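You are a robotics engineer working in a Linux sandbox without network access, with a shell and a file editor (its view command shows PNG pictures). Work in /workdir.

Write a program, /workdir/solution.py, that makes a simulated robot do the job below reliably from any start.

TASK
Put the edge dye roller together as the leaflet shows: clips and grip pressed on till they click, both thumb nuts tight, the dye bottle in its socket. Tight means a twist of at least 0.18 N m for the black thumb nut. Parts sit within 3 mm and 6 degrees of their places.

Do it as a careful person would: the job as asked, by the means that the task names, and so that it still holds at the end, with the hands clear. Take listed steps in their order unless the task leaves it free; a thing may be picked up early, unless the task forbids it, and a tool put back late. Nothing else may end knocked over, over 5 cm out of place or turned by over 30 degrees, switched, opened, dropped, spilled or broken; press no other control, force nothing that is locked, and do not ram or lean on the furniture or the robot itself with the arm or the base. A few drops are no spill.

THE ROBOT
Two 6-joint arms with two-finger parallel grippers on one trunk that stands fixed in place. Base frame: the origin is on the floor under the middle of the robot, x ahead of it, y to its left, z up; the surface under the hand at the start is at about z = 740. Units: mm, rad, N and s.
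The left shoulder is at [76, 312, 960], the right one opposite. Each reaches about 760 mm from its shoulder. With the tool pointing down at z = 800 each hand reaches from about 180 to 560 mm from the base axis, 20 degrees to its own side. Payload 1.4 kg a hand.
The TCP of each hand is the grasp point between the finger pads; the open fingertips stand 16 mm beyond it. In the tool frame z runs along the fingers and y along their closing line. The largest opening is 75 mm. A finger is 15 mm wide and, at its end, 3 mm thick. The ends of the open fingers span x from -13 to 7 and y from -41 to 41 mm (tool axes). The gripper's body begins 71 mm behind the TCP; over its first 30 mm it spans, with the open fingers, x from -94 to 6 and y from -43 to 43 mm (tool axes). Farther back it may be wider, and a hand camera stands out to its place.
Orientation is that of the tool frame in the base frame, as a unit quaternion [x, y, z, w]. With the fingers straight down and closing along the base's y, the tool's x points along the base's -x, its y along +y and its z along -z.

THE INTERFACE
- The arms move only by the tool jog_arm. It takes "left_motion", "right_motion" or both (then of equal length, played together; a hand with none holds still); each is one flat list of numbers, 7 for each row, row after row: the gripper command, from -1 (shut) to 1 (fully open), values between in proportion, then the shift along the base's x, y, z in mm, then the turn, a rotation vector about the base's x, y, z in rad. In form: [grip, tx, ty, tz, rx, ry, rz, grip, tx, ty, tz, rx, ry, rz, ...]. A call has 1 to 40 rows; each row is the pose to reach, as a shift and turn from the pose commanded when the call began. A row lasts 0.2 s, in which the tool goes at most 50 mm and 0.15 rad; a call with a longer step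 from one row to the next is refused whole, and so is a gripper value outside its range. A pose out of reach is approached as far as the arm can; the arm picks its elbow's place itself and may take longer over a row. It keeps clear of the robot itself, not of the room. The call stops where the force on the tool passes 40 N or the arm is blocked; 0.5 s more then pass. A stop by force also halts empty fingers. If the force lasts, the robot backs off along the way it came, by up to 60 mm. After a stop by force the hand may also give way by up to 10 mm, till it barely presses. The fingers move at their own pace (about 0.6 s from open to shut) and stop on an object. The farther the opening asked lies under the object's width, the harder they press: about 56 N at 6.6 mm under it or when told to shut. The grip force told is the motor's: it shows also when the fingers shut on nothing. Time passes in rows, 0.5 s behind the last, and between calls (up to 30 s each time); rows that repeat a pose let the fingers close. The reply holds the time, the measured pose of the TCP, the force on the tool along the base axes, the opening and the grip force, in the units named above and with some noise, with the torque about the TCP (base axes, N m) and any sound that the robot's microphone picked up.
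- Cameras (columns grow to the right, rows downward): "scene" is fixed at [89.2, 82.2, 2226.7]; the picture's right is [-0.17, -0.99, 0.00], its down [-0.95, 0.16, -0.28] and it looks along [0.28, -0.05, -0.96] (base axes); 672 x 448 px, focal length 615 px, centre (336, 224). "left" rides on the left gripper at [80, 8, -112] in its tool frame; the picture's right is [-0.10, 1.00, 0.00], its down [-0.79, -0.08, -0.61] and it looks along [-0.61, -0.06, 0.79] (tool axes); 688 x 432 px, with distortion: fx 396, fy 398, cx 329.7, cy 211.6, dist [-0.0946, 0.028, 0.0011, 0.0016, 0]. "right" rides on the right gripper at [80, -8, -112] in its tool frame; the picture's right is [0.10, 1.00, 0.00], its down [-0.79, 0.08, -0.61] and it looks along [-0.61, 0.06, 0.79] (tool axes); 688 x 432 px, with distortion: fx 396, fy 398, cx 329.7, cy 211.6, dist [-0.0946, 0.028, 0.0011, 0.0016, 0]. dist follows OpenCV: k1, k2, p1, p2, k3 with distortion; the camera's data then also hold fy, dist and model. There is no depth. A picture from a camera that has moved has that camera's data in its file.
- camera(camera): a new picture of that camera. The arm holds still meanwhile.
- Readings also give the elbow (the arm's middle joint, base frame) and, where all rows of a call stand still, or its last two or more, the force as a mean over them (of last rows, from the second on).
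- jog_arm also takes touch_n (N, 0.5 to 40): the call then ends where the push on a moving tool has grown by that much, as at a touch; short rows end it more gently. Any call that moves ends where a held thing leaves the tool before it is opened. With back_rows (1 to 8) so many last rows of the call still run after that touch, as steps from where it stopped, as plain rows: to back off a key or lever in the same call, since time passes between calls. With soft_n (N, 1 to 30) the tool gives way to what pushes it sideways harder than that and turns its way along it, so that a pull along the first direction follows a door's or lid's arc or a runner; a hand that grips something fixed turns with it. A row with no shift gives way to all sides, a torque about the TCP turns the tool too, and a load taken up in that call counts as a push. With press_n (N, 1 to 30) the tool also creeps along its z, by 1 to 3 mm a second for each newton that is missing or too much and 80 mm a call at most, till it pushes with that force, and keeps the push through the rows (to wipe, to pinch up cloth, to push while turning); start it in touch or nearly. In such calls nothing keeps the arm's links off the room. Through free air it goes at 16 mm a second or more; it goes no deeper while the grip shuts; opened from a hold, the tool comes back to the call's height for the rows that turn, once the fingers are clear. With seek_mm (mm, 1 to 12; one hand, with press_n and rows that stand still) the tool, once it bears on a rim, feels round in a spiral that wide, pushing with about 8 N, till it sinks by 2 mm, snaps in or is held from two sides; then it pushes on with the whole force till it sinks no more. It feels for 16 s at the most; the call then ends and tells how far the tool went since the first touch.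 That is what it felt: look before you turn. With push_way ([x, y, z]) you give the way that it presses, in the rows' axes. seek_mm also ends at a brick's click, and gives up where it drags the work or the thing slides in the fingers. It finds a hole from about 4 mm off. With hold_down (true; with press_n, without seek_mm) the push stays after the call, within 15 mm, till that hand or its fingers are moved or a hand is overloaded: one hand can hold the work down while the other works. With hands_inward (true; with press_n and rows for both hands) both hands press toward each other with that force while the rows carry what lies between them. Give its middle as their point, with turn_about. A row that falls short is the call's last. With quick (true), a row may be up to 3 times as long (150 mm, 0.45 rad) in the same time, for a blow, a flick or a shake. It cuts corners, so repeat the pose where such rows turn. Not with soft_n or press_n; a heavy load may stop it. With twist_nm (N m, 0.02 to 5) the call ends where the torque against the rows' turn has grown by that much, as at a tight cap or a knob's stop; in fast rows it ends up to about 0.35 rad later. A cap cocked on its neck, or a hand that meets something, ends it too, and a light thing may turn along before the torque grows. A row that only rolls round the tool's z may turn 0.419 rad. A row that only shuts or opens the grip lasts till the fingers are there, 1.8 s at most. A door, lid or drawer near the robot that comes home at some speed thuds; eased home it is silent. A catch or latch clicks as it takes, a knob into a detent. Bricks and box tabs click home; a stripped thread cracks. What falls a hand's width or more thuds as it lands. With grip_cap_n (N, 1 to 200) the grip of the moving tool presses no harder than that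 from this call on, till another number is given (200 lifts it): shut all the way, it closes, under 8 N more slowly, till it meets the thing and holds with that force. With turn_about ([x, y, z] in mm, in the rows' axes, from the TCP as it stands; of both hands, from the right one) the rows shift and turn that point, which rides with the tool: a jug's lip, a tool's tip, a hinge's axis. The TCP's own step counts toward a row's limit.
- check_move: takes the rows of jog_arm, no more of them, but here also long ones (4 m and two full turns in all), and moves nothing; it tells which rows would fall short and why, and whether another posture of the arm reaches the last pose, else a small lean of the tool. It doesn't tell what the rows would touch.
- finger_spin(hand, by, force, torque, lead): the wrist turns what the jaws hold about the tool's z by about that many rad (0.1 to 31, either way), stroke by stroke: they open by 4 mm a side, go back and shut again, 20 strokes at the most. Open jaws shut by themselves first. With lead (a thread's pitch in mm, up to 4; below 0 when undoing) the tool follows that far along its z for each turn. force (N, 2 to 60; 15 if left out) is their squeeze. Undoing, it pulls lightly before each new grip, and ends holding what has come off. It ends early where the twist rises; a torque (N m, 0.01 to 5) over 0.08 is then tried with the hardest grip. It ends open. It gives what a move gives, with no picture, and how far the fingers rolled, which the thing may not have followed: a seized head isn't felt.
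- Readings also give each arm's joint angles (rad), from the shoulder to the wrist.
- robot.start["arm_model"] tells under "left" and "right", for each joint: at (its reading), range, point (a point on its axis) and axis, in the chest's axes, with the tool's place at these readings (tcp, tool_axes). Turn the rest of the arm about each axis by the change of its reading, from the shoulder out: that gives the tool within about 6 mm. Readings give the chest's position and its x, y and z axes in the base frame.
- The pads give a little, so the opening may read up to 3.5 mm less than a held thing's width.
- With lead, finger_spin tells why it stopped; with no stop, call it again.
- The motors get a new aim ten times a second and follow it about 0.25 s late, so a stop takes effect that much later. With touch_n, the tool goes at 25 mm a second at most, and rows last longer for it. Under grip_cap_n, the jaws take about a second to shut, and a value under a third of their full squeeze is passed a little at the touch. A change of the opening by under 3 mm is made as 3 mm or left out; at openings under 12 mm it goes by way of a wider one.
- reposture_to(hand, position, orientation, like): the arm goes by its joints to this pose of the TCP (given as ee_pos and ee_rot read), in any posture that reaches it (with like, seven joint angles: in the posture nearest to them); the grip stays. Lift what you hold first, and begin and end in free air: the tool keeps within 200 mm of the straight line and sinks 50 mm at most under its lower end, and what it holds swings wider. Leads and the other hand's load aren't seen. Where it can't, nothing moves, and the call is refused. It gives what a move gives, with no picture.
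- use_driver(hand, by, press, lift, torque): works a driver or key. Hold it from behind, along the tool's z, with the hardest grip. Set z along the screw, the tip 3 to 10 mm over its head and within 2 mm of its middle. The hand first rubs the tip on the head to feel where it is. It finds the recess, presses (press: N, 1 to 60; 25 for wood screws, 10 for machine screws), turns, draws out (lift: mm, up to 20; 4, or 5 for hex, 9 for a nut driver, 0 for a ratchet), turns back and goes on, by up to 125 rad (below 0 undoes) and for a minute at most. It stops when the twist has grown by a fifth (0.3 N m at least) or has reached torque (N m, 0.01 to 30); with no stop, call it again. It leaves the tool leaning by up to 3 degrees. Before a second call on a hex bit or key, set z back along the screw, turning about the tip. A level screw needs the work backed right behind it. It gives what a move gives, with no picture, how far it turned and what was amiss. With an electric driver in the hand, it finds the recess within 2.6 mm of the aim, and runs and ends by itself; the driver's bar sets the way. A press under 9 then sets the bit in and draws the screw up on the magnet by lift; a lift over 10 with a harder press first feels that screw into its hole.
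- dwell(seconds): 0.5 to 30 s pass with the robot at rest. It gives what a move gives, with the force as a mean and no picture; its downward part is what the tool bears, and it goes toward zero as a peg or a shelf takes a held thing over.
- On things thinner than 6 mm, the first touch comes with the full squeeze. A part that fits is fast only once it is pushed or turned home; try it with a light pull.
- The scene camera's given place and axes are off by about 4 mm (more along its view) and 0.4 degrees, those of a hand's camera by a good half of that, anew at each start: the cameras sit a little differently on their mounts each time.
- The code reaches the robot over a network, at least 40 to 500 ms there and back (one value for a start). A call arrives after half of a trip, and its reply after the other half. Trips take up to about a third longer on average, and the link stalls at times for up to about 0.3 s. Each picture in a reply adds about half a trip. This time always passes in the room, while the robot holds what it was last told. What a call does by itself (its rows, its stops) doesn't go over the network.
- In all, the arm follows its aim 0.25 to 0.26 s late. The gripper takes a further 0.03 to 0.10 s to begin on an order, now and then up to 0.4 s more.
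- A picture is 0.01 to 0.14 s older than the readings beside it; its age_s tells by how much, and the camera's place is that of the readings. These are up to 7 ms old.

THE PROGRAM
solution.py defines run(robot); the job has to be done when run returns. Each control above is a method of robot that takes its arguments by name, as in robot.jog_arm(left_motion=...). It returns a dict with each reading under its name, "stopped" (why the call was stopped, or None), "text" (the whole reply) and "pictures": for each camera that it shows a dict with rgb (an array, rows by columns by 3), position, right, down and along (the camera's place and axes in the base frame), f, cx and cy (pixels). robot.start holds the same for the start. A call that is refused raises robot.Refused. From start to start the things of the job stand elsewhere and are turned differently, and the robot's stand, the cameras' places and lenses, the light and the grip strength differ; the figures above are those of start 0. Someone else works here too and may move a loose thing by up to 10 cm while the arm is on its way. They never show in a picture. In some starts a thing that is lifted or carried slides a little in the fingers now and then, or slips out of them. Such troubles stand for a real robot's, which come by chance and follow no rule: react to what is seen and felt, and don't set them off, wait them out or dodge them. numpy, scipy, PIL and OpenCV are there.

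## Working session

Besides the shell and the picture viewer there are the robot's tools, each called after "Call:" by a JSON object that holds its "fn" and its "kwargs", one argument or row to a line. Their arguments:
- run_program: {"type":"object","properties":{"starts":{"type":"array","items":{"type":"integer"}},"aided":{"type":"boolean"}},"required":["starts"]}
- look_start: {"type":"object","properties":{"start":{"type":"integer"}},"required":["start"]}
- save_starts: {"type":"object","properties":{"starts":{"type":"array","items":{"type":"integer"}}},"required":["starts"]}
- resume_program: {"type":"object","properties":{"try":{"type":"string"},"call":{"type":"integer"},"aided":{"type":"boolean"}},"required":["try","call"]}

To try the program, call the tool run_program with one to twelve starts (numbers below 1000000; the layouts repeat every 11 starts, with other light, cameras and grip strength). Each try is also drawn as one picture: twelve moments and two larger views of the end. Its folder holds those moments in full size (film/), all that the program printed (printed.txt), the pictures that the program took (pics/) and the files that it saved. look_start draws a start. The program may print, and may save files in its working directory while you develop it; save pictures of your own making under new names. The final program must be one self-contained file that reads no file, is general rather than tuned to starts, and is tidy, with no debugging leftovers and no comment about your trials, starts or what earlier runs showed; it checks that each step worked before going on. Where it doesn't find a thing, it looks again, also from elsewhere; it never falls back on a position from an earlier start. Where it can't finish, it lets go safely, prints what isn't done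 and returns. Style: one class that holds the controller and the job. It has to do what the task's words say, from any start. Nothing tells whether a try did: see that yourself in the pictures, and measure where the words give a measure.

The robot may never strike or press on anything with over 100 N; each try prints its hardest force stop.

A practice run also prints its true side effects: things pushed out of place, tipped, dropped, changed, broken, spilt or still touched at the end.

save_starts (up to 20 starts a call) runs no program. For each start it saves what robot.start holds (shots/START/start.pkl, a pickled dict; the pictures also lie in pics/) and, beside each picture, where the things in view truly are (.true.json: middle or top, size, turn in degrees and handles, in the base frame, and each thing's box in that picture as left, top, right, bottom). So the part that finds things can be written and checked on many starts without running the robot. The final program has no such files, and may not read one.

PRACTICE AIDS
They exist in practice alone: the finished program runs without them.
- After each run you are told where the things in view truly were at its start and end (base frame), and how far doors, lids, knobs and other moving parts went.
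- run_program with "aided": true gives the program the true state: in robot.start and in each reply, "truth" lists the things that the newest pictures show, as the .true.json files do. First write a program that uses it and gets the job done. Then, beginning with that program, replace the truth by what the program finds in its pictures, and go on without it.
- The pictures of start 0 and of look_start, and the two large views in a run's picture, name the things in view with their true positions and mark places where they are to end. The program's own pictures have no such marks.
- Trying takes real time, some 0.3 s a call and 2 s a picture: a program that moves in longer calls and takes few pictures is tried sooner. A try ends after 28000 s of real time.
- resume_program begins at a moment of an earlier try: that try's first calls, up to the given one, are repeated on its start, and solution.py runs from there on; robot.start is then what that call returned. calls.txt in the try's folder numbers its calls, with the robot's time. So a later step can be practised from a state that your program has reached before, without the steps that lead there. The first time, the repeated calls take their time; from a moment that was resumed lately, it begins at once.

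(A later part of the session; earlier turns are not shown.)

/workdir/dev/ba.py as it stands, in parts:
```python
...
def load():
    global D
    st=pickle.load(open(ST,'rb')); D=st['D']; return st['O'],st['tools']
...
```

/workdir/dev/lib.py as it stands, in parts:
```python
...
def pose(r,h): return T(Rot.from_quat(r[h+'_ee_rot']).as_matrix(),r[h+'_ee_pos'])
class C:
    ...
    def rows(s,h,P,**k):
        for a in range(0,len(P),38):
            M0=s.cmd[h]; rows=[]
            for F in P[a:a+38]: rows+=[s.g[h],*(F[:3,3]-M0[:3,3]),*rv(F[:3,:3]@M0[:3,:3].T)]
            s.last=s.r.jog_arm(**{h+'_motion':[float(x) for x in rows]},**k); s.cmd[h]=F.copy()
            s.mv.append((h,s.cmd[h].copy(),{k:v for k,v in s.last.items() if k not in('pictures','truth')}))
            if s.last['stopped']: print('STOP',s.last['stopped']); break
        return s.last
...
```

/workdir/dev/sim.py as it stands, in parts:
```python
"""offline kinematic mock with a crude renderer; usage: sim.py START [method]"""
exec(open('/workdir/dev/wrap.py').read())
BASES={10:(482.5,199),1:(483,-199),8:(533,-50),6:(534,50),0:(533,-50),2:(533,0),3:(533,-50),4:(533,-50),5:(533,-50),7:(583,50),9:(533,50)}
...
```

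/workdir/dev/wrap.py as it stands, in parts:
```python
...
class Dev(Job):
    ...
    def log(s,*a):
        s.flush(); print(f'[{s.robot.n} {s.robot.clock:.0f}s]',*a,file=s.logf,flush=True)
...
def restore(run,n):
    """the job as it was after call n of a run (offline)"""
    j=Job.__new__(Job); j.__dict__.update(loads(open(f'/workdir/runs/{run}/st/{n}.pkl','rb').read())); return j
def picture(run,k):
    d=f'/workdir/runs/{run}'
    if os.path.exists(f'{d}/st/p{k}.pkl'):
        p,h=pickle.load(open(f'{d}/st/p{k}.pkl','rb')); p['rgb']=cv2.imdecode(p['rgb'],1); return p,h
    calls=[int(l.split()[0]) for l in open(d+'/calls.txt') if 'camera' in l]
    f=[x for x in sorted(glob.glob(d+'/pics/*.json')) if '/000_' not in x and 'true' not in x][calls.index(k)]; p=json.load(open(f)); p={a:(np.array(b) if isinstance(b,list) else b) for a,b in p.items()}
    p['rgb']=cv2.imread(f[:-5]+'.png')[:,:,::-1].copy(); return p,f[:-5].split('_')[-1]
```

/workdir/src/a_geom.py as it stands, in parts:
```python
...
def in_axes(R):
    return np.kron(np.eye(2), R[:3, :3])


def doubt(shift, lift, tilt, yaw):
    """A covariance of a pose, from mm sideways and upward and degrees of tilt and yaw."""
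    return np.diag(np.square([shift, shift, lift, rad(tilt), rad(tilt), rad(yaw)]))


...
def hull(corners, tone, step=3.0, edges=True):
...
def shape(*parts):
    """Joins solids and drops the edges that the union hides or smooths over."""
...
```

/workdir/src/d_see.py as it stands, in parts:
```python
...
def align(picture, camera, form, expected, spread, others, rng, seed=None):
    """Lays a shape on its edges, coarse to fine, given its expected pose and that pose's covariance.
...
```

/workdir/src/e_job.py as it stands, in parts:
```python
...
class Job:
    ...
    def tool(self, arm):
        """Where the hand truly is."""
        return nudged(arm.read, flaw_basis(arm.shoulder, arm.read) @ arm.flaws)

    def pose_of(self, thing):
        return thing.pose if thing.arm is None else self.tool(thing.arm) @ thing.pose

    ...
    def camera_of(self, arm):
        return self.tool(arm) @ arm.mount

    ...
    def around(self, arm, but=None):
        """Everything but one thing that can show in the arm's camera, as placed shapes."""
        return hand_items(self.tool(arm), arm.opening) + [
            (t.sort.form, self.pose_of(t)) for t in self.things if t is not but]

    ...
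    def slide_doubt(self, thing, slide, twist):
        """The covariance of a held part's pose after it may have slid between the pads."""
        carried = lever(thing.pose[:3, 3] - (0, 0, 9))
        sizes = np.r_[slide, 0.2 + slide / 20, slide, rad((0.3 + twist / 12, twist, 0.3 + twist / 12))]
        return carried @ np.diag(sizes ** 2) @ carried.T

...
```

```bash
cd /workdir; cat > tmp/t10.py <<'E'
exec(open('/workdir/dev/env.py').read())
f=open(f'/workdir/runs/{sys.argv[1]}/mv.pkl','rb'); a,b=map(int,sys.argv[2:4]); last={}
for _ in range(100000):
    try: n,name,k,r=pickle.load(f)
    except EOFError: break
    h='left' if 'left_motion' in k else 'right'; M=lib.pose(r,h)
    if a<=n<=b:
        m=np.reshape(k[h+'_motion'],(-1,7)); d=gap(M,last[h])
        print(n,h[0],len(m),'cmd',m[-1,1:4].round(1),np.degrees(m[-1,4:]).round(1),'moved',d[:3].round(1),np.degrees(d[3:]).round(1),'w',r[h+'_gripper_width'],'gf',r[h+'_gripper_force'],'T',r[h+'_ft_torque'],(r['stopped'] or '')[:12],r.get('heard') or '',round(r['clock'],1))
    last[h]=M
E
python3 tmp/t10.py 014_start10 522 545; python3 tmp/t10.py 014_start0 565 580; for s in 4 7 10; do grep -E 'twist|tight' runs/014_start$s/log.txt | cut -c1-70 | awk '{printf "%s %s %s %s %s %s| ", $1,$3,$4,$5,$6,$7} END{print ""}' ; done
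```

```text
522 l 28 cmd [-0.1 -1.5 -5. ] [  0.2   4.6 165. ] moved [ 2.6  0.5 -2.4] [  0.2   3.7 166.2] w 26.7 gf 56.9 T [0.07, -0.43, 0.03]   1103.9
523 l 29 cmd [0.1 1.5 4.4] [  -0.2   -4.6 -165. ] moved [-1.9  0.6  2.9] [  -0.2   -3.9 -166.4] w 37.0 gf 0.1 T [0.01, 0.03, 0.03]   1110.8
524 l 28 cmd [-0.1 -1.5 -5. ] [  0.2   4.6 165. ] moved [-0.2  0.1 -0.9] [ -0.1  -1.8 -47.8] w 26.4 gf 56.0 T [-0.3, -0.14, -0.06] stopped in r  1114.2
525 l 10 cmd [-2.9  0.  -2.3] [ 0.2  0.1 -3.9] moved [-0.5 -0.5 -0.4] [ 0.1  0.  -1.2] w 26.4 gf 55.3 T [-0.04, -0.09, 0.15]   1116.8
526 l 9 cmd [ 2.2 -0.6  3.8] [-0.1  1.2 52.2] moved [-1.6 -0.9  0. ] [ 0.4  2.1 50. ] w 37.3 gf 0.0 T [-0.02, -0.02, -0.04]   1119.4
527 l 28 cmd [-0.1 -1.5 -4.5] [  0.2   4.6 165. ] moved [2.1 0.  0. ] [-0.1 -0.8 -3.5] w 26.7 gf 56.1 T [-0.03, -0.38, -0.19] stopped in r  1121.0
528 l 10 cmd [-4.7 -1.5 -2.4] [ 0.3  0.4 -3.9] moved [-1.1 -1.4 -0.5] [ 0.2  0.1 -0.7] w 26.7 gf 55.9 T [-0.04, 0.0, 0.16]   1123.7
529 l 3 cmd [4.  2.3 4.2] [-0.3 -0.4  6.9] moved [0.  3.  0.8] [0.  0.2 5. ] w 36.6 gf 0.1 T [-0.01, 0.02, 0.05]   1125.1
531 l 28 cmd [-0.5 -1.  -4.5] [  0.1   4.7 165.1] moved [ 1.2 -0.2  0.1] [-0.  -0.5 -2.7] w 26.4 gf 55.9 T [0.03, -0.38, -0.18] stopped in r  1127.0
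532 l 10 cmd [-4.7 -1.6 -2.4] [ 0.3  0.4 -3.9] moved [-1.1 -1.3 -0.7] [ 0.1  0.1 -0.6] w 26.4 gf 56.4 T [0.06, 0.24, 0.16]   1129.6
533 l 3 cmd [3.7 1.4 3.7] [-0.5 -0.3  5.5] moved [ 0.2  0.2 -0.7] [-0.2  0.4  3.1] w 37.3 gf 0.0 T [0.02, 0.01, -0.04]   1131.0
534 l 28 cmd [-0.1 -1.6 -4.4] [  0.2   4.7 164.9] moved [ 0.8  0.7 -0.3] [ 0.1 -0.1 -1.4] w 26.4 gf 56.1 T [0.02, -0.08, -0.16] stopped in r  1132.5
535 l 10 cmd [-4.7 -1.6 -2.4] [ 0.3  0.4 -3.9] moved [-0.8 -1.  -0.2] [-0.  -0.2 -0.6] w 26.4 gf 56.1 T [0.04, 0.23, 0.18]   1135.1
536 l 2 cmd [3.9 1.6 5.4] [-0.5 -0.6  4.3] moved [1.  1.3 1.1] [-0.1  0.1  2.3] w 37.3 gf 0.1 T [-0.04, -0.01, -0.07]   1136.3
537 l 28 cmd [-0.1 -1.5 -4.4] [  0.2   4.7 164.9] moved [-0.1  0.  -0.1] [ 0.  -0.  -1.6] w 26.4 gf 55.5 T [-0.05, 0.02, -0.27] stopped in r  1137.8
538 l 10 cmd [-4.7 -1.6 -2.4] [ 0.3  0.4 -3.9] moved [-0.8 -1.   0. ] [-0.1 -0.1 -0.5] w 26.4 gf 56.9 T [0.04, -0.04, 0.18]   1140.5
539 l 2 cmd [3.8 1.2 4.6] [-0.4 -0.6  4.3] moved [-0.4  1.2  0.8] [-0.   0.2  2.1] w 37.3 gf 0.0 T [-0.01, -0.01, -0.02]   1141.5
540 l 28 cmd [-0.1 -1.5 -4.4] [  0.2   4.7 164.9] moved [ 0.9  0.1 -0.3] [ 0.2 -0.2 -1.9] w 26.1 gf 56.0 T [0.05, -0.18, -0.25] stopped in r  1143.0
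541 l 10 cmd [-4.7 -1.6 -2.4] [ 0.3  0.4 -3.9] moved [-0.5 -1.3  0. ] [-0.  -0.2 -0.4] w 26.1 gf 56.2 T [-0.09, 0.11, 0.15]   1145.7
542 l 2 cmd [4.2 0.9 4.1] [-0.5 -0.5  4.6] moved [ 0.4 -0.7 -0.3] [-0.3  0.2  2. ] w 37.3 gf 0.1 T [0.02, -0.03, -0.05]   1147.0
544 l 28 cmd [-0.6 -2.3 -4.2] [  0.1   4.6 165. ] moved [ 0.2 -0.1 -0.3] [ 0.1  0.1 -1.7] w 26.4 gf 55.8 T [-0.04, -0.2, -0.16] stopped in r  1148.7
545 l 10 cmd [-4.7 -1.6 -2.4] [ 0.3  0.4 -3.9] moved [-0.5 -0.3 -0.2] [ 0.1 -0.3 -0.4] w 26.4 gf 55.9 T [-0.06, 0.41, 0.08]   1151.4
565 r 28 cmd [-4.6 -3.6 -4.8] [ -7.   -5.3 164.8] moved [-5.8 -1.3 -1.9] [ -6.7  -5.9 165.5] w 26.4 gf 56.2 T [0.02, 0.2, 0.08]   1217.8
566 r 29 cmd [4.6 3.6 4.3] [   7.     5.3 -164.8] moved [6.7 1.5 2.3] [   7.2    6.  -165.8] w 37.4 gf 0.0 T [0.0, 0.03, -0.02]   1224.5
567 r 28 cmd [-4.6 -3.6 -4.8] [ -7.   -5.3 164.8] moved [-1.3 -4.1 -1.4] [  1.2   1.9 -39.9] w 26.8 gf 55.8 T [0.08, -0.54, -0.15] stopped in r  1227.2
568 r 10 cmd [-1.1 -5.3 -4.7] [-0.5  0.9 -3.8] moved [ 0.3 -0.7 -0.6] [ 0.1  0.  -1.3] w 26.8 gf 56.0 T [-0.14, 0.3, 0.19]   1229.9
569 r 8 cmd [1.2 8.2 6.7] [-0.5 -2.5 44.3] moved [ 1.   1.6 -0.5] [-1.5 -1.8 42.2] w 36.7 gf 0.1 T [0.05, -0.02, -0.05]   1232.4
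570 r 28 cmd [-4.6 -3.6 -4.4] [ -7.   -5.3 164.8] moved [-0.4  0.4  0.5] [ 0.2  0.  -1.7] w 26.6 gf 55.9 T [0.27, -0.38, -0.19] stopped in r  1233.9
571 r 10 cmd [-1.  -6.5 -5. ] [-0.6  1.  -3.8] moved [ 0.9 -1.9 -0.4] [-0.1  0.3 -0.7] w 26.6 gf 55.7 T [0.18, -0.29, 0.23]   1236.7
572 r 2 cmd [0.2 8.  7.5] [ 0.6 -1.1  5. ] moved [-2.   2.6 -1.4] [-0.  -0.1  2.8] w 36.5 gf 0.1 T [-0.02, 0.0, -0.03]   1237.7
574 r 28 cmd [-5.7 -3.1 -4.3] [ -6.9  -5.4 164.8] moved [ 1.  -0.6 -0.1] [ 0.1  0.1 -5.7] w 26.4 gf 56.1 T [0.12, -0.07, -0.17] stopped in r  1239.8
575 r 10 cmd [-1.  -6.3 -5. ] [-0.6  1.  -3.8] moved [ 0.7 -2.1 -0.4] [ 0.   0.1 -0.5] w 26.4 gf 55.4 T [0.22, -0.44, 0.22]   1242.5
576 r 3 cmd [-0.3  8.2  9.3] [ 0.7 -1.4  8.6] moved [-1.7  3.1  0.2] [-0.2 -0.3  6.4] w 37.4 gf 0.1 T [-0.01, 0.02, -0.05]   1244.0
577 r 28 cmd [-4.4 -3.7 -4.2] [ -6.9  -5.4 164.8] moved [ 0.7 -0.6  0.2] [ 0.1 -0.1 -1.8] w 26.4 gf 55.8 T [0.25, -0.27, -0.28] stopped in r  1245.5
578 r 10 cmd [-1.  -6.5 -5. ] [-0.6  1.  -3.8] moved [ 0.5 -1.9 -0.7] [-0.   0.1 -0.8] w 26.4 gf 55.9 T [-0.4, 0.32, 0.19]   1248.2
579 r 2 cmd [0.3 7.8 9.4] [ 0.7 -1.2  4.4] moved [-2.5  1.6 -0.4] [-0.1  0.2  2.1] w 37.4 gf 0.1 T [-0.02, -0.08, 0.01]   1249.5
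580 r 28 cmd [-4.5 -3.7 -4.2] [ -7.   -5.4 164.8] moved [ 1.2  0.7 -0.5] [ 0.3 -0.3 -1.3] w 26.4 gf 56.2 T [-0.06, 0.01, -0.17] stopped in r  1251.1
[563 == tighten the nut | [599 twist [-0.11 0.42 0.2 ]| [602 twist [ 0.09 -0.22 0.28]| [606 twist [ 0.06 -0.05 0.17]| [609 twist [ 0.35 -0.27 0.19]| [612 twist [-0.24 0.17 0.17] 26.3| [615 twist [ 0.35 -0.14 0.26]| [619 twist [-0.49 0.33 0.19] 26.2| [620 LOST nut does not get| [620 MISHAP the nut does not| [627 == tighten the nut | [640 twist [-0.41 0.21 0.21] 26.2| [644 twist [ 0.32 -0.32 0.19]| [647 twist [-0.39 0.21 0.21] 26.3| [650 twist [ 0.26 -0.3 0.26]| [653 twist [ 0.32 -0.29 0.32]| [657 twist [-0.37 0.29 0.16] 26.5| [660 twist [-0.4 0.39 0.42] 26.7| [666 tight nut 0 (0.5 -0.5| [700 == tighten the nut | [765 twist [-0.05 -0.2 0.12] 26.0| [769 twist [-0.04 -0.02 0.15] 26.5| [772 twist [0.02 0.03 0.15] 26.0| [775 twist [0.05 0.06 0.19] 25.9| [778 twist [ 0.06 -0.22 0.07]| [782 twist [ 0.09 -0.36 0.14]| [785 twist [-0.01 -0.05 0.21] 25.9| [788 twist [-0.12 -0.04 0.17] 25.9| [791 twist [-0.03 -0.18 0.09] 25.9| [795 twist [ 0.03 -0.18 0.15]| [798 twist [0.01 0.03 0.18] 25.8| [801 twist [-0.01 -0.11 0.21] 25.9| [804 twist [ 0.04 -0.13 0.16]| [808 twist [-0.02 0.14 0.2 ]| [811 twist [ 0. -0.37 0.21]| [814 twist [-0.04 -0.11 0.12] 25.9| [815 LOST nut does not get| [815 MISHAP the nut does not| [822 == tighten the nut | [837 twist [-0.03 0.06 0.14] 26.2| [841 twist [0.09 0.03 0.26] 25.9| [844 twist [ 0.02 -0.08 0.19]| [847 twist [-0.01 0.06 0.26] 26.0| [850 twist [ 0.1 -0.34 0.07]| [854 twist [ 0.03 -0.02 0.16]| [857 twist [0.01 0.04 0.19] 25.9| [860 twist [-0.01 -0.26 0.14] 26.0| [863 twist [ 0.05 -0.07 0.18]| [867 twist [ 0.1 -0.14 0.07]| [870 twist [-0.02 0.27 0.26] 26.0| [873 twist [-0.08 0.15 0.24] 26.0| [876 twist [-0.2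 0.28 0.54] 26.0| [882 tight nut 1 (-0.3 -1.9| 
[564 == tighten the nut | [612 twist [-0.06 0.08 0.25] 26.8| [615 twist [-0.07 -0.06 0.22] 26.8| [618 twist [-0.27 -0.32 0.12] 26.6| [622 twist [ 0.04 -0.05 0.28]| [625 twist [0.05 0.09 0.22] 26.2| [628 twist [0.12 0.12 0.16] 26.2| [631 twist [0.08 0.08 0.21] 26.2| [635 twist [-0.14 -0.06 0.1 ]| [638 twist [-0.1 -0.11 0.16] 26.1| [641 twist [-0.12 0.05 0.22] 26.2| [642 LOST nut does not get| [642 MISHAP the nut does not| [649 == tighten the nut | [666 twist [-0.28 -0.36 0.18] 26.2| [670 twist [-0.29 -0.6 0.13] 26.2| [673 twist [0.26 0.41 0.49] 26.2| [679 tight nut 0 (-0.4 -0.2| [736 == tighten the nut | [814 twist [-0.09 0.23 0.13] 26.7| [817 twist [-0.08 0.03 0.1 ]| [820 twist [-0.13 0.28 0.21] 26.6| [823 twist [-0.23 0.02 0.16] 26.2| [827 twist [-0.07 -0.04 0.12] 25.9| [830 twist [0.08 0.04 0.1 ]| [833 twist [-0.06 -0.15 0.16] 25.9| [836 twist [0.01 0.05 0.17] 25.9| [840 twist [-0.14 -0.13 0.13] 25.9| [843 twist [-0.04 -0.07 0.12] 25.9| [846 twist [-0.01 0.03 0.16] 25.9| [849 twist [-0.11 -0.16 0.05] 25.9| [853 twist [-0.18 -0.04 0.11] 25.9| [856 twist [-0.05 0.04 0.13] 25.9| [859 twist [-0.04 0. 0.11] 25.9| [862 twist [-0.01 -0.06 0.22] 25.9| [866 twist [0.03 0.07 0.18] 25.9| [869 twist [0.03 0.08 0.16] 25.9| [872 twist [0.07 0.06 0.2 ]| [873 LOST nut does not get| [873 MISHAP the nut does not| [880 == tighten the nut | [893 twist [-0.1 0.04 0.15] 25.9| [897 twist [-0.21 -0.19 0.05] 25.9| [900 twist [ 0.01 -0.06 0.12]| [903 twist [-0.11 -0.08 0.16] 25.9| [906 twist [-0.03 -0.03 0.2 ]| [910 twist [-0.04 0.06 0.14] 25.9| [913 twist [-0.03 -0.01 0.12] 25.9| [916 twist [ 0.07 -0.08 0.2| [919 twist [-0.28 -0.38 -0.01] 25.9| [923 twist [-0.06 -0.16 0.11] 25.9| [926 twist [-0.11 0.24 0.27] 25.9| [929 twist [ 0.07 -0.03 0.21]| [932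 twist [0.01 0.05 0.17] 25.9| [936 twist [-0.06 -0.03 0.19] 25.9| [939 twist [ 0.06 -0.08 0.17]| [942 twist [-0.13 -0.05 0.16] 25.9| [945 twist [0.02 0.18 0.14] 25.9| [949 twist [ 0. -0.01 0.2| [952 twist [-0.09 -0.03 0.11] 25.9| [955 twist [0.03 0.07 0.17] 25.9| [958 twist [0.03 0.01 0.22] 25.9| [962 twist [-0.14 0.01 0.17] 25.9| [965 twist [ 0.03 -0.01 0.08]| [968 twist [0. 0.31 0.38] 25.9| [974 tight nut 1 (-1.9 -0.5| 
[491 == tighten the nut | [525 twist [-0.04 -0.09 0.15] 26.4| [528 twist [-0.04 0. 0.16] 26.7| [532 twist [0.06 0.24 0.16] 26.4| [535 twist [0.04 0.23 0.18] 26.4| [538 twist [ 0.04 -0.04 0.18]| [541 twist [-0.09 0.11 0.15] 26.1| [545 twist [-0.06 0.41 0.08] 26.4| [546 LOST nut does not get| [546 MISHAP the nut does not| [553 == tighten the nut | [563 twist [-0.18 0.49 0.05] 26.1| [567 twist [-0.06 0.32 0.14] 26.4| [570 twist [-0.06 0.18 0.17] 26.4| [573 twist [-0.05 -0.33 0.23] 26.4| [576 twist [0.06 0.46 0.21] 26.4| [580 twist [-0.09 0.25 0.19] 26.4| [583 twist [-0.04 0.05 0.26] 26.1| [586 twist [ 0.02 -0.12 0.23]| [589 twist [-0.03 0.28 0.14] 26.4| [593 twist [-0.01 -0.06 0.13] 26.4| [596 twist [-0.11 0.4 0.12] 26.4| [599 twist [-0.09 -0.01 0.2 ]| [602 twist [-0.06 0.44 0.21] 26.4| [606 twist [-0.07 0.45 0.29] 26.1| [609 twist [0.01 0.2 0.2 ]| [612 twist [0. 0.19 0.2 ]| [615 twist [-0.07 0.28 0.19] 26.1| [619 twist [-0.04 0.22 0.22] 26.4| [620 LOST nut does not get| [620 MISHAP the nut does not| [627 == tighten the nut | [639 twist [0.03 0.09 0.18] 26.1| [643 twist [-0.03 0.32 0.07] 26.4| [646 twist [0.02 0.36 0.15] 26.4| [649 twist [-0.05 0.12 0.12] 26.1| [652 twist [-0.13 0.38 0.14] 26.4| [656 twist [-0.09 0.62 0.11] 26.1| [659 twist [-0.15 0.42 0.22] 26.4| [662 twist [-0.1 0.19 0.22] 26.1| [665 twist [-0.05 -0.36 0.24] 26.1| [669 twist [-0.13 0.46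 0.15] 26.1| [672 twist [-0.1 0.29 0.12] 26.4| [675 twist [-0.12 0.2 0.22] 26.4| [678 twist [-0.05 0.44 0.11] 26.4| [682 twist [0.01 0.19 0.2 ]| [685 twist [-0.16 0.55 0.19] 26.4| [688 twist [-0.09 0.55 0.18] 26.4| [691 twist [0. 0.25 0.36] 26.4| [697 tight nut 0 (-0.4 -0.3| [735 == tighten the nut | [745 twist [-0.03 0.03 0.01] 26.7| [776 twist [-0.09 0.05 0.19] 26.4| [779 twist [0.12 0.59 0.23] 26.7| [782 twist [0.01 0.23 0.22] 26.7| [785 twist [-0.11 -0.18 0.21] 26.7| [789 twist [0.14 0.34 0.24] 26.7| [792 twist [-0.08 -0.09 0.22] 26.7| [795 twist [-0.16 -0.26 0.24] 26.4| [798 twist [0.04 0.07 0.31] 26.4| [800 LOST nut does not get| [800 MISHAP the nut does not| [808 == tighten the nut | [823 twist [-0.13 -0.26 0.31] 26.4| [827 twist [0.07 0.28 0.22] 26.4| [830 twist [0.08 0.37 0.29] 26.4| [833 twist [0.05 0.22 0.21] 26.4| [836 twist [ 0.01 -0.2 0.27]| [840 twist [-0.25 -0.29 0.12] 26.4| [843 twist [0.14 0.4 0.26] 26.1| [846 twist [0.02 0.14 0.28] 26.1| [849 twist [-0.15 -0.64 0.18] 26.1| [853 twist [0.17 0.57 0.31] 26.1| [856 twist [0.05 0.45 0.53] 26.1| [862 tight nut 1 (0.1 -0.5| 
```

```bash
cd /workdir; S=1.6 RAW=2 timeout 100 python3 dev/ov.py 014_start1 53 69
```

```text
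(no output)
```

View /workdir/tmp/a.png

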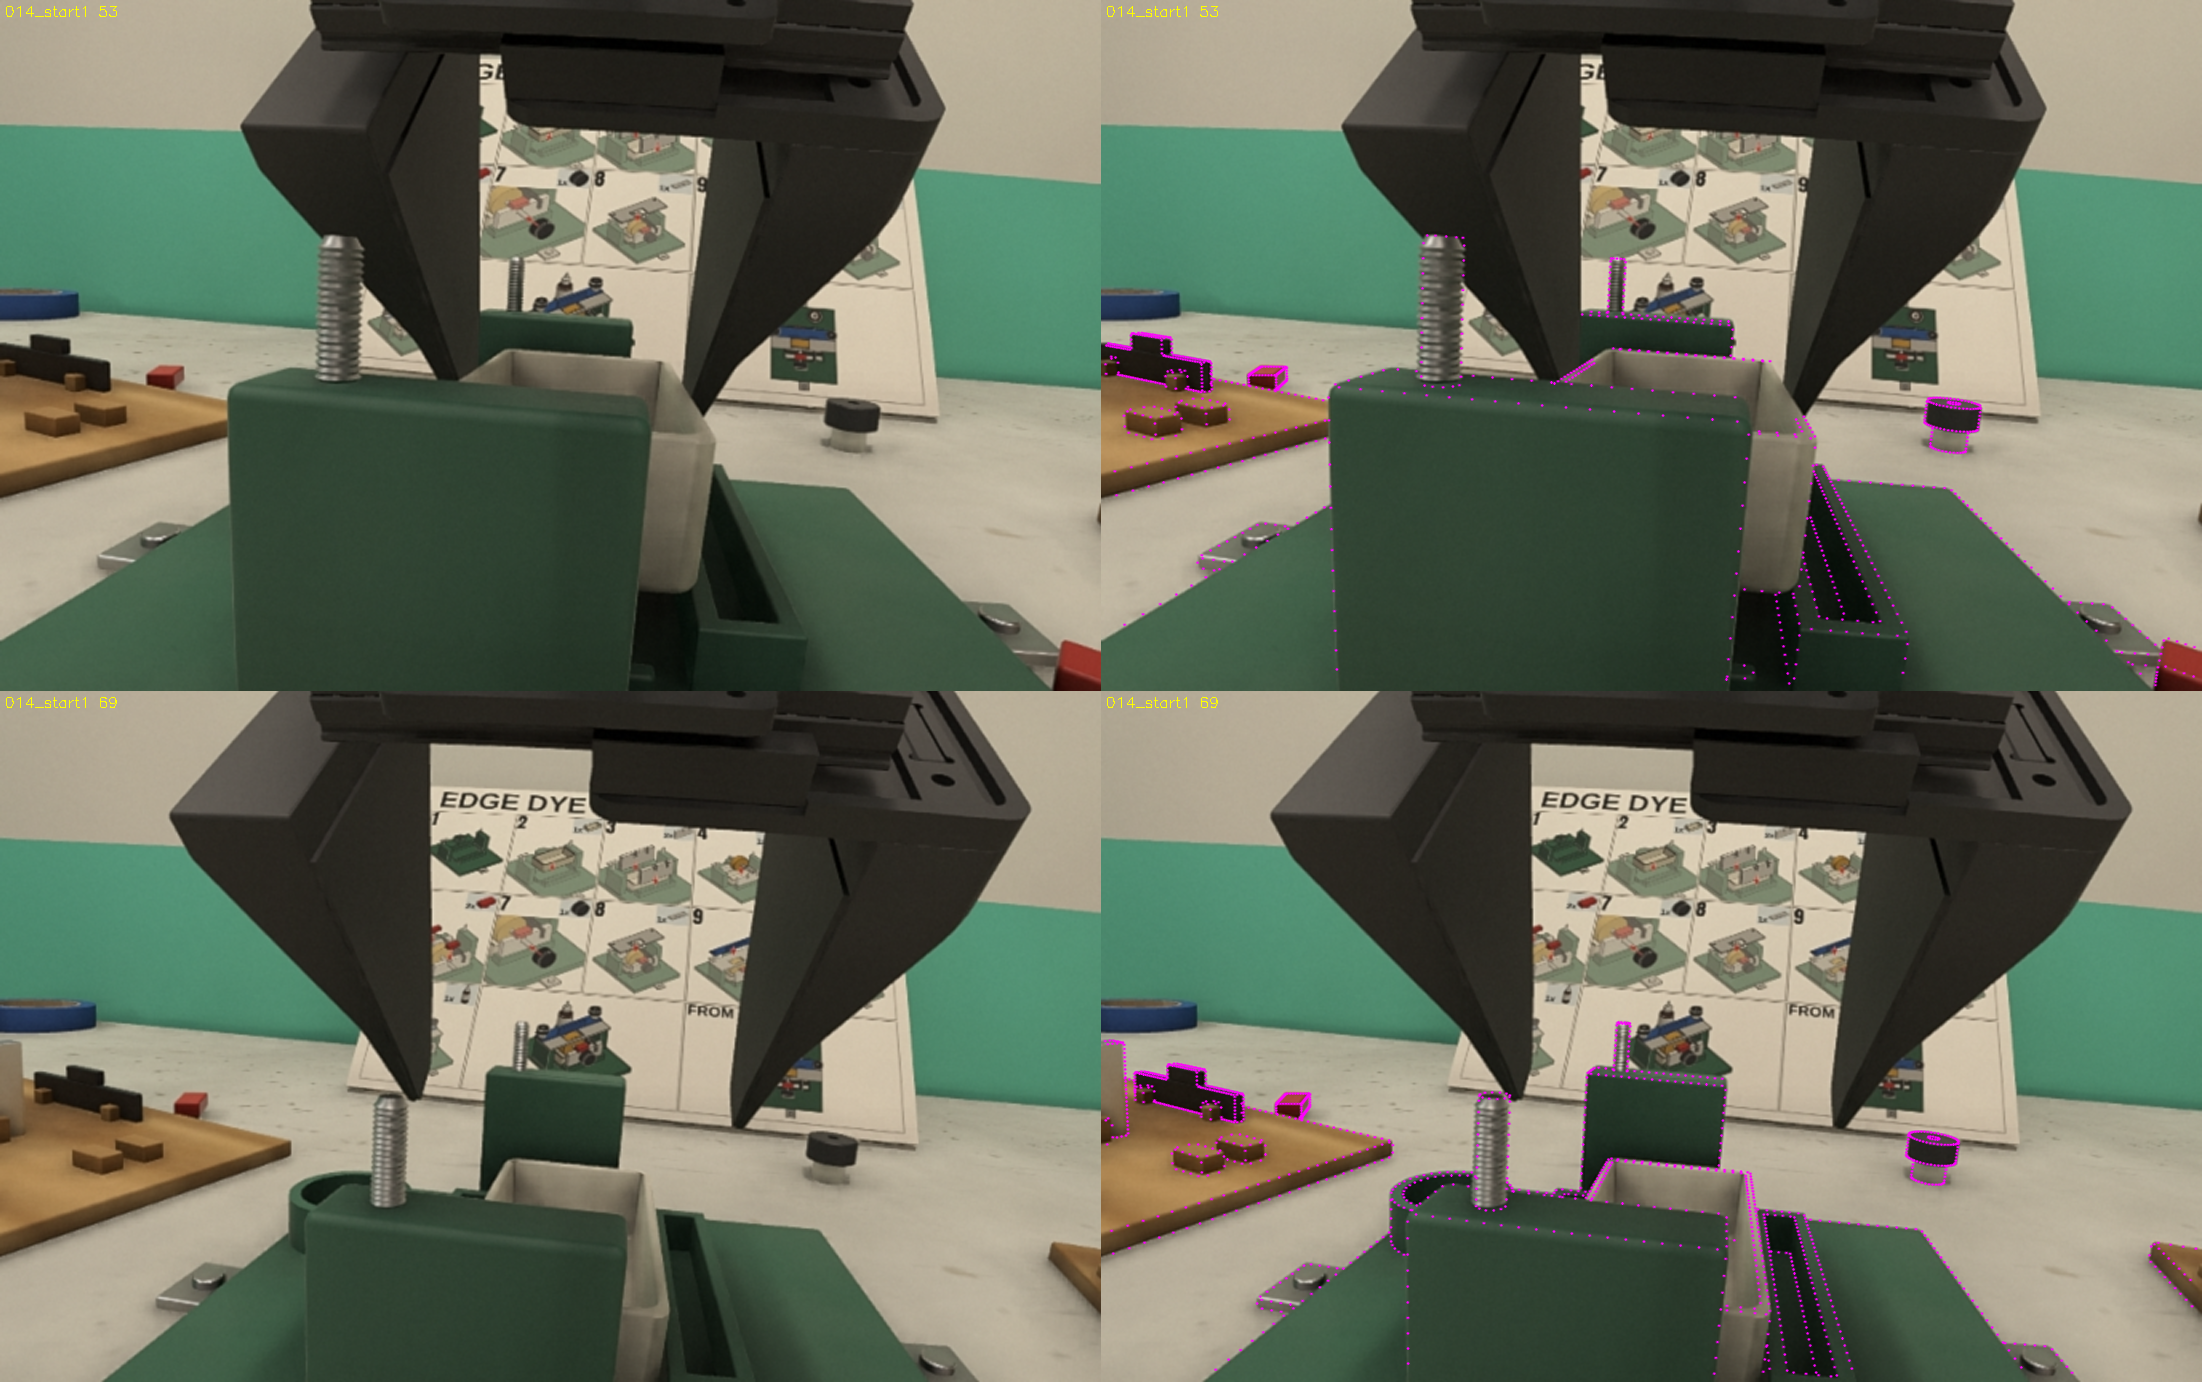

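```bash
cd /workdir; cat > tmp/t11.py <<'E'
exec(open('/workdir/dev/wrap.py').read())
import re
def rounded(r,L=47.8,W=25.8,H=27.6,t=1.8,inner=True):
    ring=[((L-r+r*np.cos(a))*s,(W-r+r*np.sin(a))*u) for s in SIDES for u in SIDES for a in rad(np.arange(0,91,22.5))]
    h=hull([(x,y,z) for x,y in ring for z in (0,H)],'cream'); h.hole=True
    walls=[box((-L+r,L-r),((W-t)*s,W*s),(0,H),'cream',edges=False) for s in SIDES]+[box(((L-t)*s,L*s),(-W+r,W-r),(0,H),'cream',edges=False) for s in SIDES]
    return shape(h,box((-46,46),(-24,24),(0,2),'cream',edges=False),*walls)
def cut(r):
    f=copy.copy(TROUGH.form); k=(abs(f.rows[:,0,0])<47.8-r)|(abs(f.rows[:,0,1])<25.8-r); f.rows,f.tones=f.rows[k],f.tones[k]; return f
def grip(h,r): return shape(rod(ORIGIN,Y,(-h,h),r,'black',2),rod(ORIGIN,Y,(-4,h),4.2,'black',1.5,hole=True))
V={'trough':dict(now=TROUGH.form,cut=cut(5),r3=rounded(3),r45=rounded(4.5),r6=rounded(6)),'grip':dict(now=GRIP.form,a=grip(9.6,16),b=grip(9.4,16),c=grip(9.6,15.7),d=grip(9.4,15.7))}
for name,ax in (('trough',0),('grip',2)):
  print(name,list(V[name]))
  for st in (0,1,3,4,5,6,7,8,9,10):
    run=f'014_start{st}'; L=open(f'/workdir/runs/{run}/log.txt').read()
    m=list(re.finditer(r'\[(\d+) \d+s\] lined up '+name,L))
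    if not m: continue
    k=int(m[-1].group(1)); rest=L[m[-1].end():]
    if name=='trough':
        rest=rest[:rest.index('] in trough')]; e=np.array(re.findall(r'wiggle.*\[(.*?)\]',rest)[-1].split(),float).mean()
    else: e=float(re.search(r'in grip 0 \((.*?)\)',rest).group(1).split()[2])
    p,h=picture(run,k); j=restore(run,k); arm=j.arms[h=='right']; t=arm.load; p=dict(p,levels=p['rgb']*np.median(arm.gains,axis=0).astype('f')); o=f'{st} touch {-e:5.1f} |'
    for n,f in V[name].items():
        fit=align(p,j.camera_of(arm),f,j.pose_of(t),in_axes(j.tool(arm))@j.slide_doubt(t,5,2)@in_axes(j.tool(arm)).T+doubt(.3,.3,.3,.3),j.around(arm,t),rng)
        o+=f' {gap(fit.pose,j.pose_of(t))[ax]:5.1f} ({fit.agreement:.2f})'
    print(o)
E
timeout 500 python3 tmp/t11.py
```

```text
trough ['now', 'cut', 'r3', 'r45', 'r6']
0 touch  -2.6 |  -3.2 (0.58)   2.1 (0.64)  -1.9 (0.66)  -2.8 (0.68)  -3.7 (0.69)
1 touch  -2.5 |  -2.1 (0.57)  -2.4 (0.57)  -0.3 (0.62)  -0.3 (0.62)  -1.4 (0.60)
3 touch  -3.0 |   0.7 (0.51)   2.8 (0.57)  -2.6 (0.60)  -3.3 (0.63)   0.4 (0.64)
4 touch  -3.9 |  -0.9 (0.51)  -1.2 (0.57)  -3.3 (0.64)  -3.9 (0.67)  -4.2 (0.64)
5 touch  -3.4 |  -0.4 (0.58)  -0.5 (0.62)  -2.3 (0.70)  -2.4 (0.67)  -0.9 (0.67)
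6 touch  -3.1 |   0.1 (0.54)   0.1 (0.58)  -1.1 (0.64)  -1.5 (0.64)  -0.5 (0.64)
7 touch  -2.8 |  -0.4 (0.51)   0.1 (0.53)  -3.7 (0.67)  -4.3 (0.66)  -1.1 (0.69)
8 touch  -1.4 |  -0.2 (0.44)  -0.9 (0.50)  -1.3 (0.64)  -2.9 (0.65)  -1.7 (0.62)
9 touch  -2.3 |  -1.4 (0.42)  -1.4 (0.52)  -2.9 (0.63)  -3.3 (0.70)  -3.5 (0.66)
10 touch  -3.2 |   0.4 (0.59)   2.8 (0.64)  -3.3 (0.64)  -4.0 (0.66)  -4.7 (0.63)
grip ['now', 'a', 'b', 'c', 'd']
0 touch   0.8 |  -1.3 (0.62)   0.2 (0.60)   0.2 (0.60)   1.4 (0.61)   2.9 (0.58)
3 touch   3.8 |  -0.2 (0.59)   1.3 (0.59)   2.7 (0.58)   3.0 (0.59)   4.3 (0.60)
4 touch   2.3 |  -0.1 (0.66)   1.8 (0.64)   3.5 (0.61)   2.9 (0.68)   4.3 (0.67)
5 touch   3.4 |  -0.8 (0.53)  -0.5 (0.53)   1.4 (0.56)   1.5 (0.52)   2.4 (0.55)
6 touch   0.9 |   0.1 (0.42)   0.1 (0.42)   0.2 (0.41)   1.0 (0.42)   1.0 (0.42)
7 touch   1.0 |  -0.0 (0.47)   0.0 (0.47)   0.1 (0.46)   1.0 (0.47)   1.0 (0.47)
8 touch   2.3 |  -0.1 (0.65)   1.7 (0.62)   3.4 (0.60)   2.7 (0.64)   4.2 (0.62)
9 touch  -1.0 |  -0.0 (0.49)   0.0 (0.49)   0.1 (0.49)   0.9 (0.49)   1.0 (0.48)
10 touch  -0.2 |   0.1 (0.52)   0.1 (0.51)   0.2 (0.52)   1.1 (0.52)   1.2 (0.51)
```

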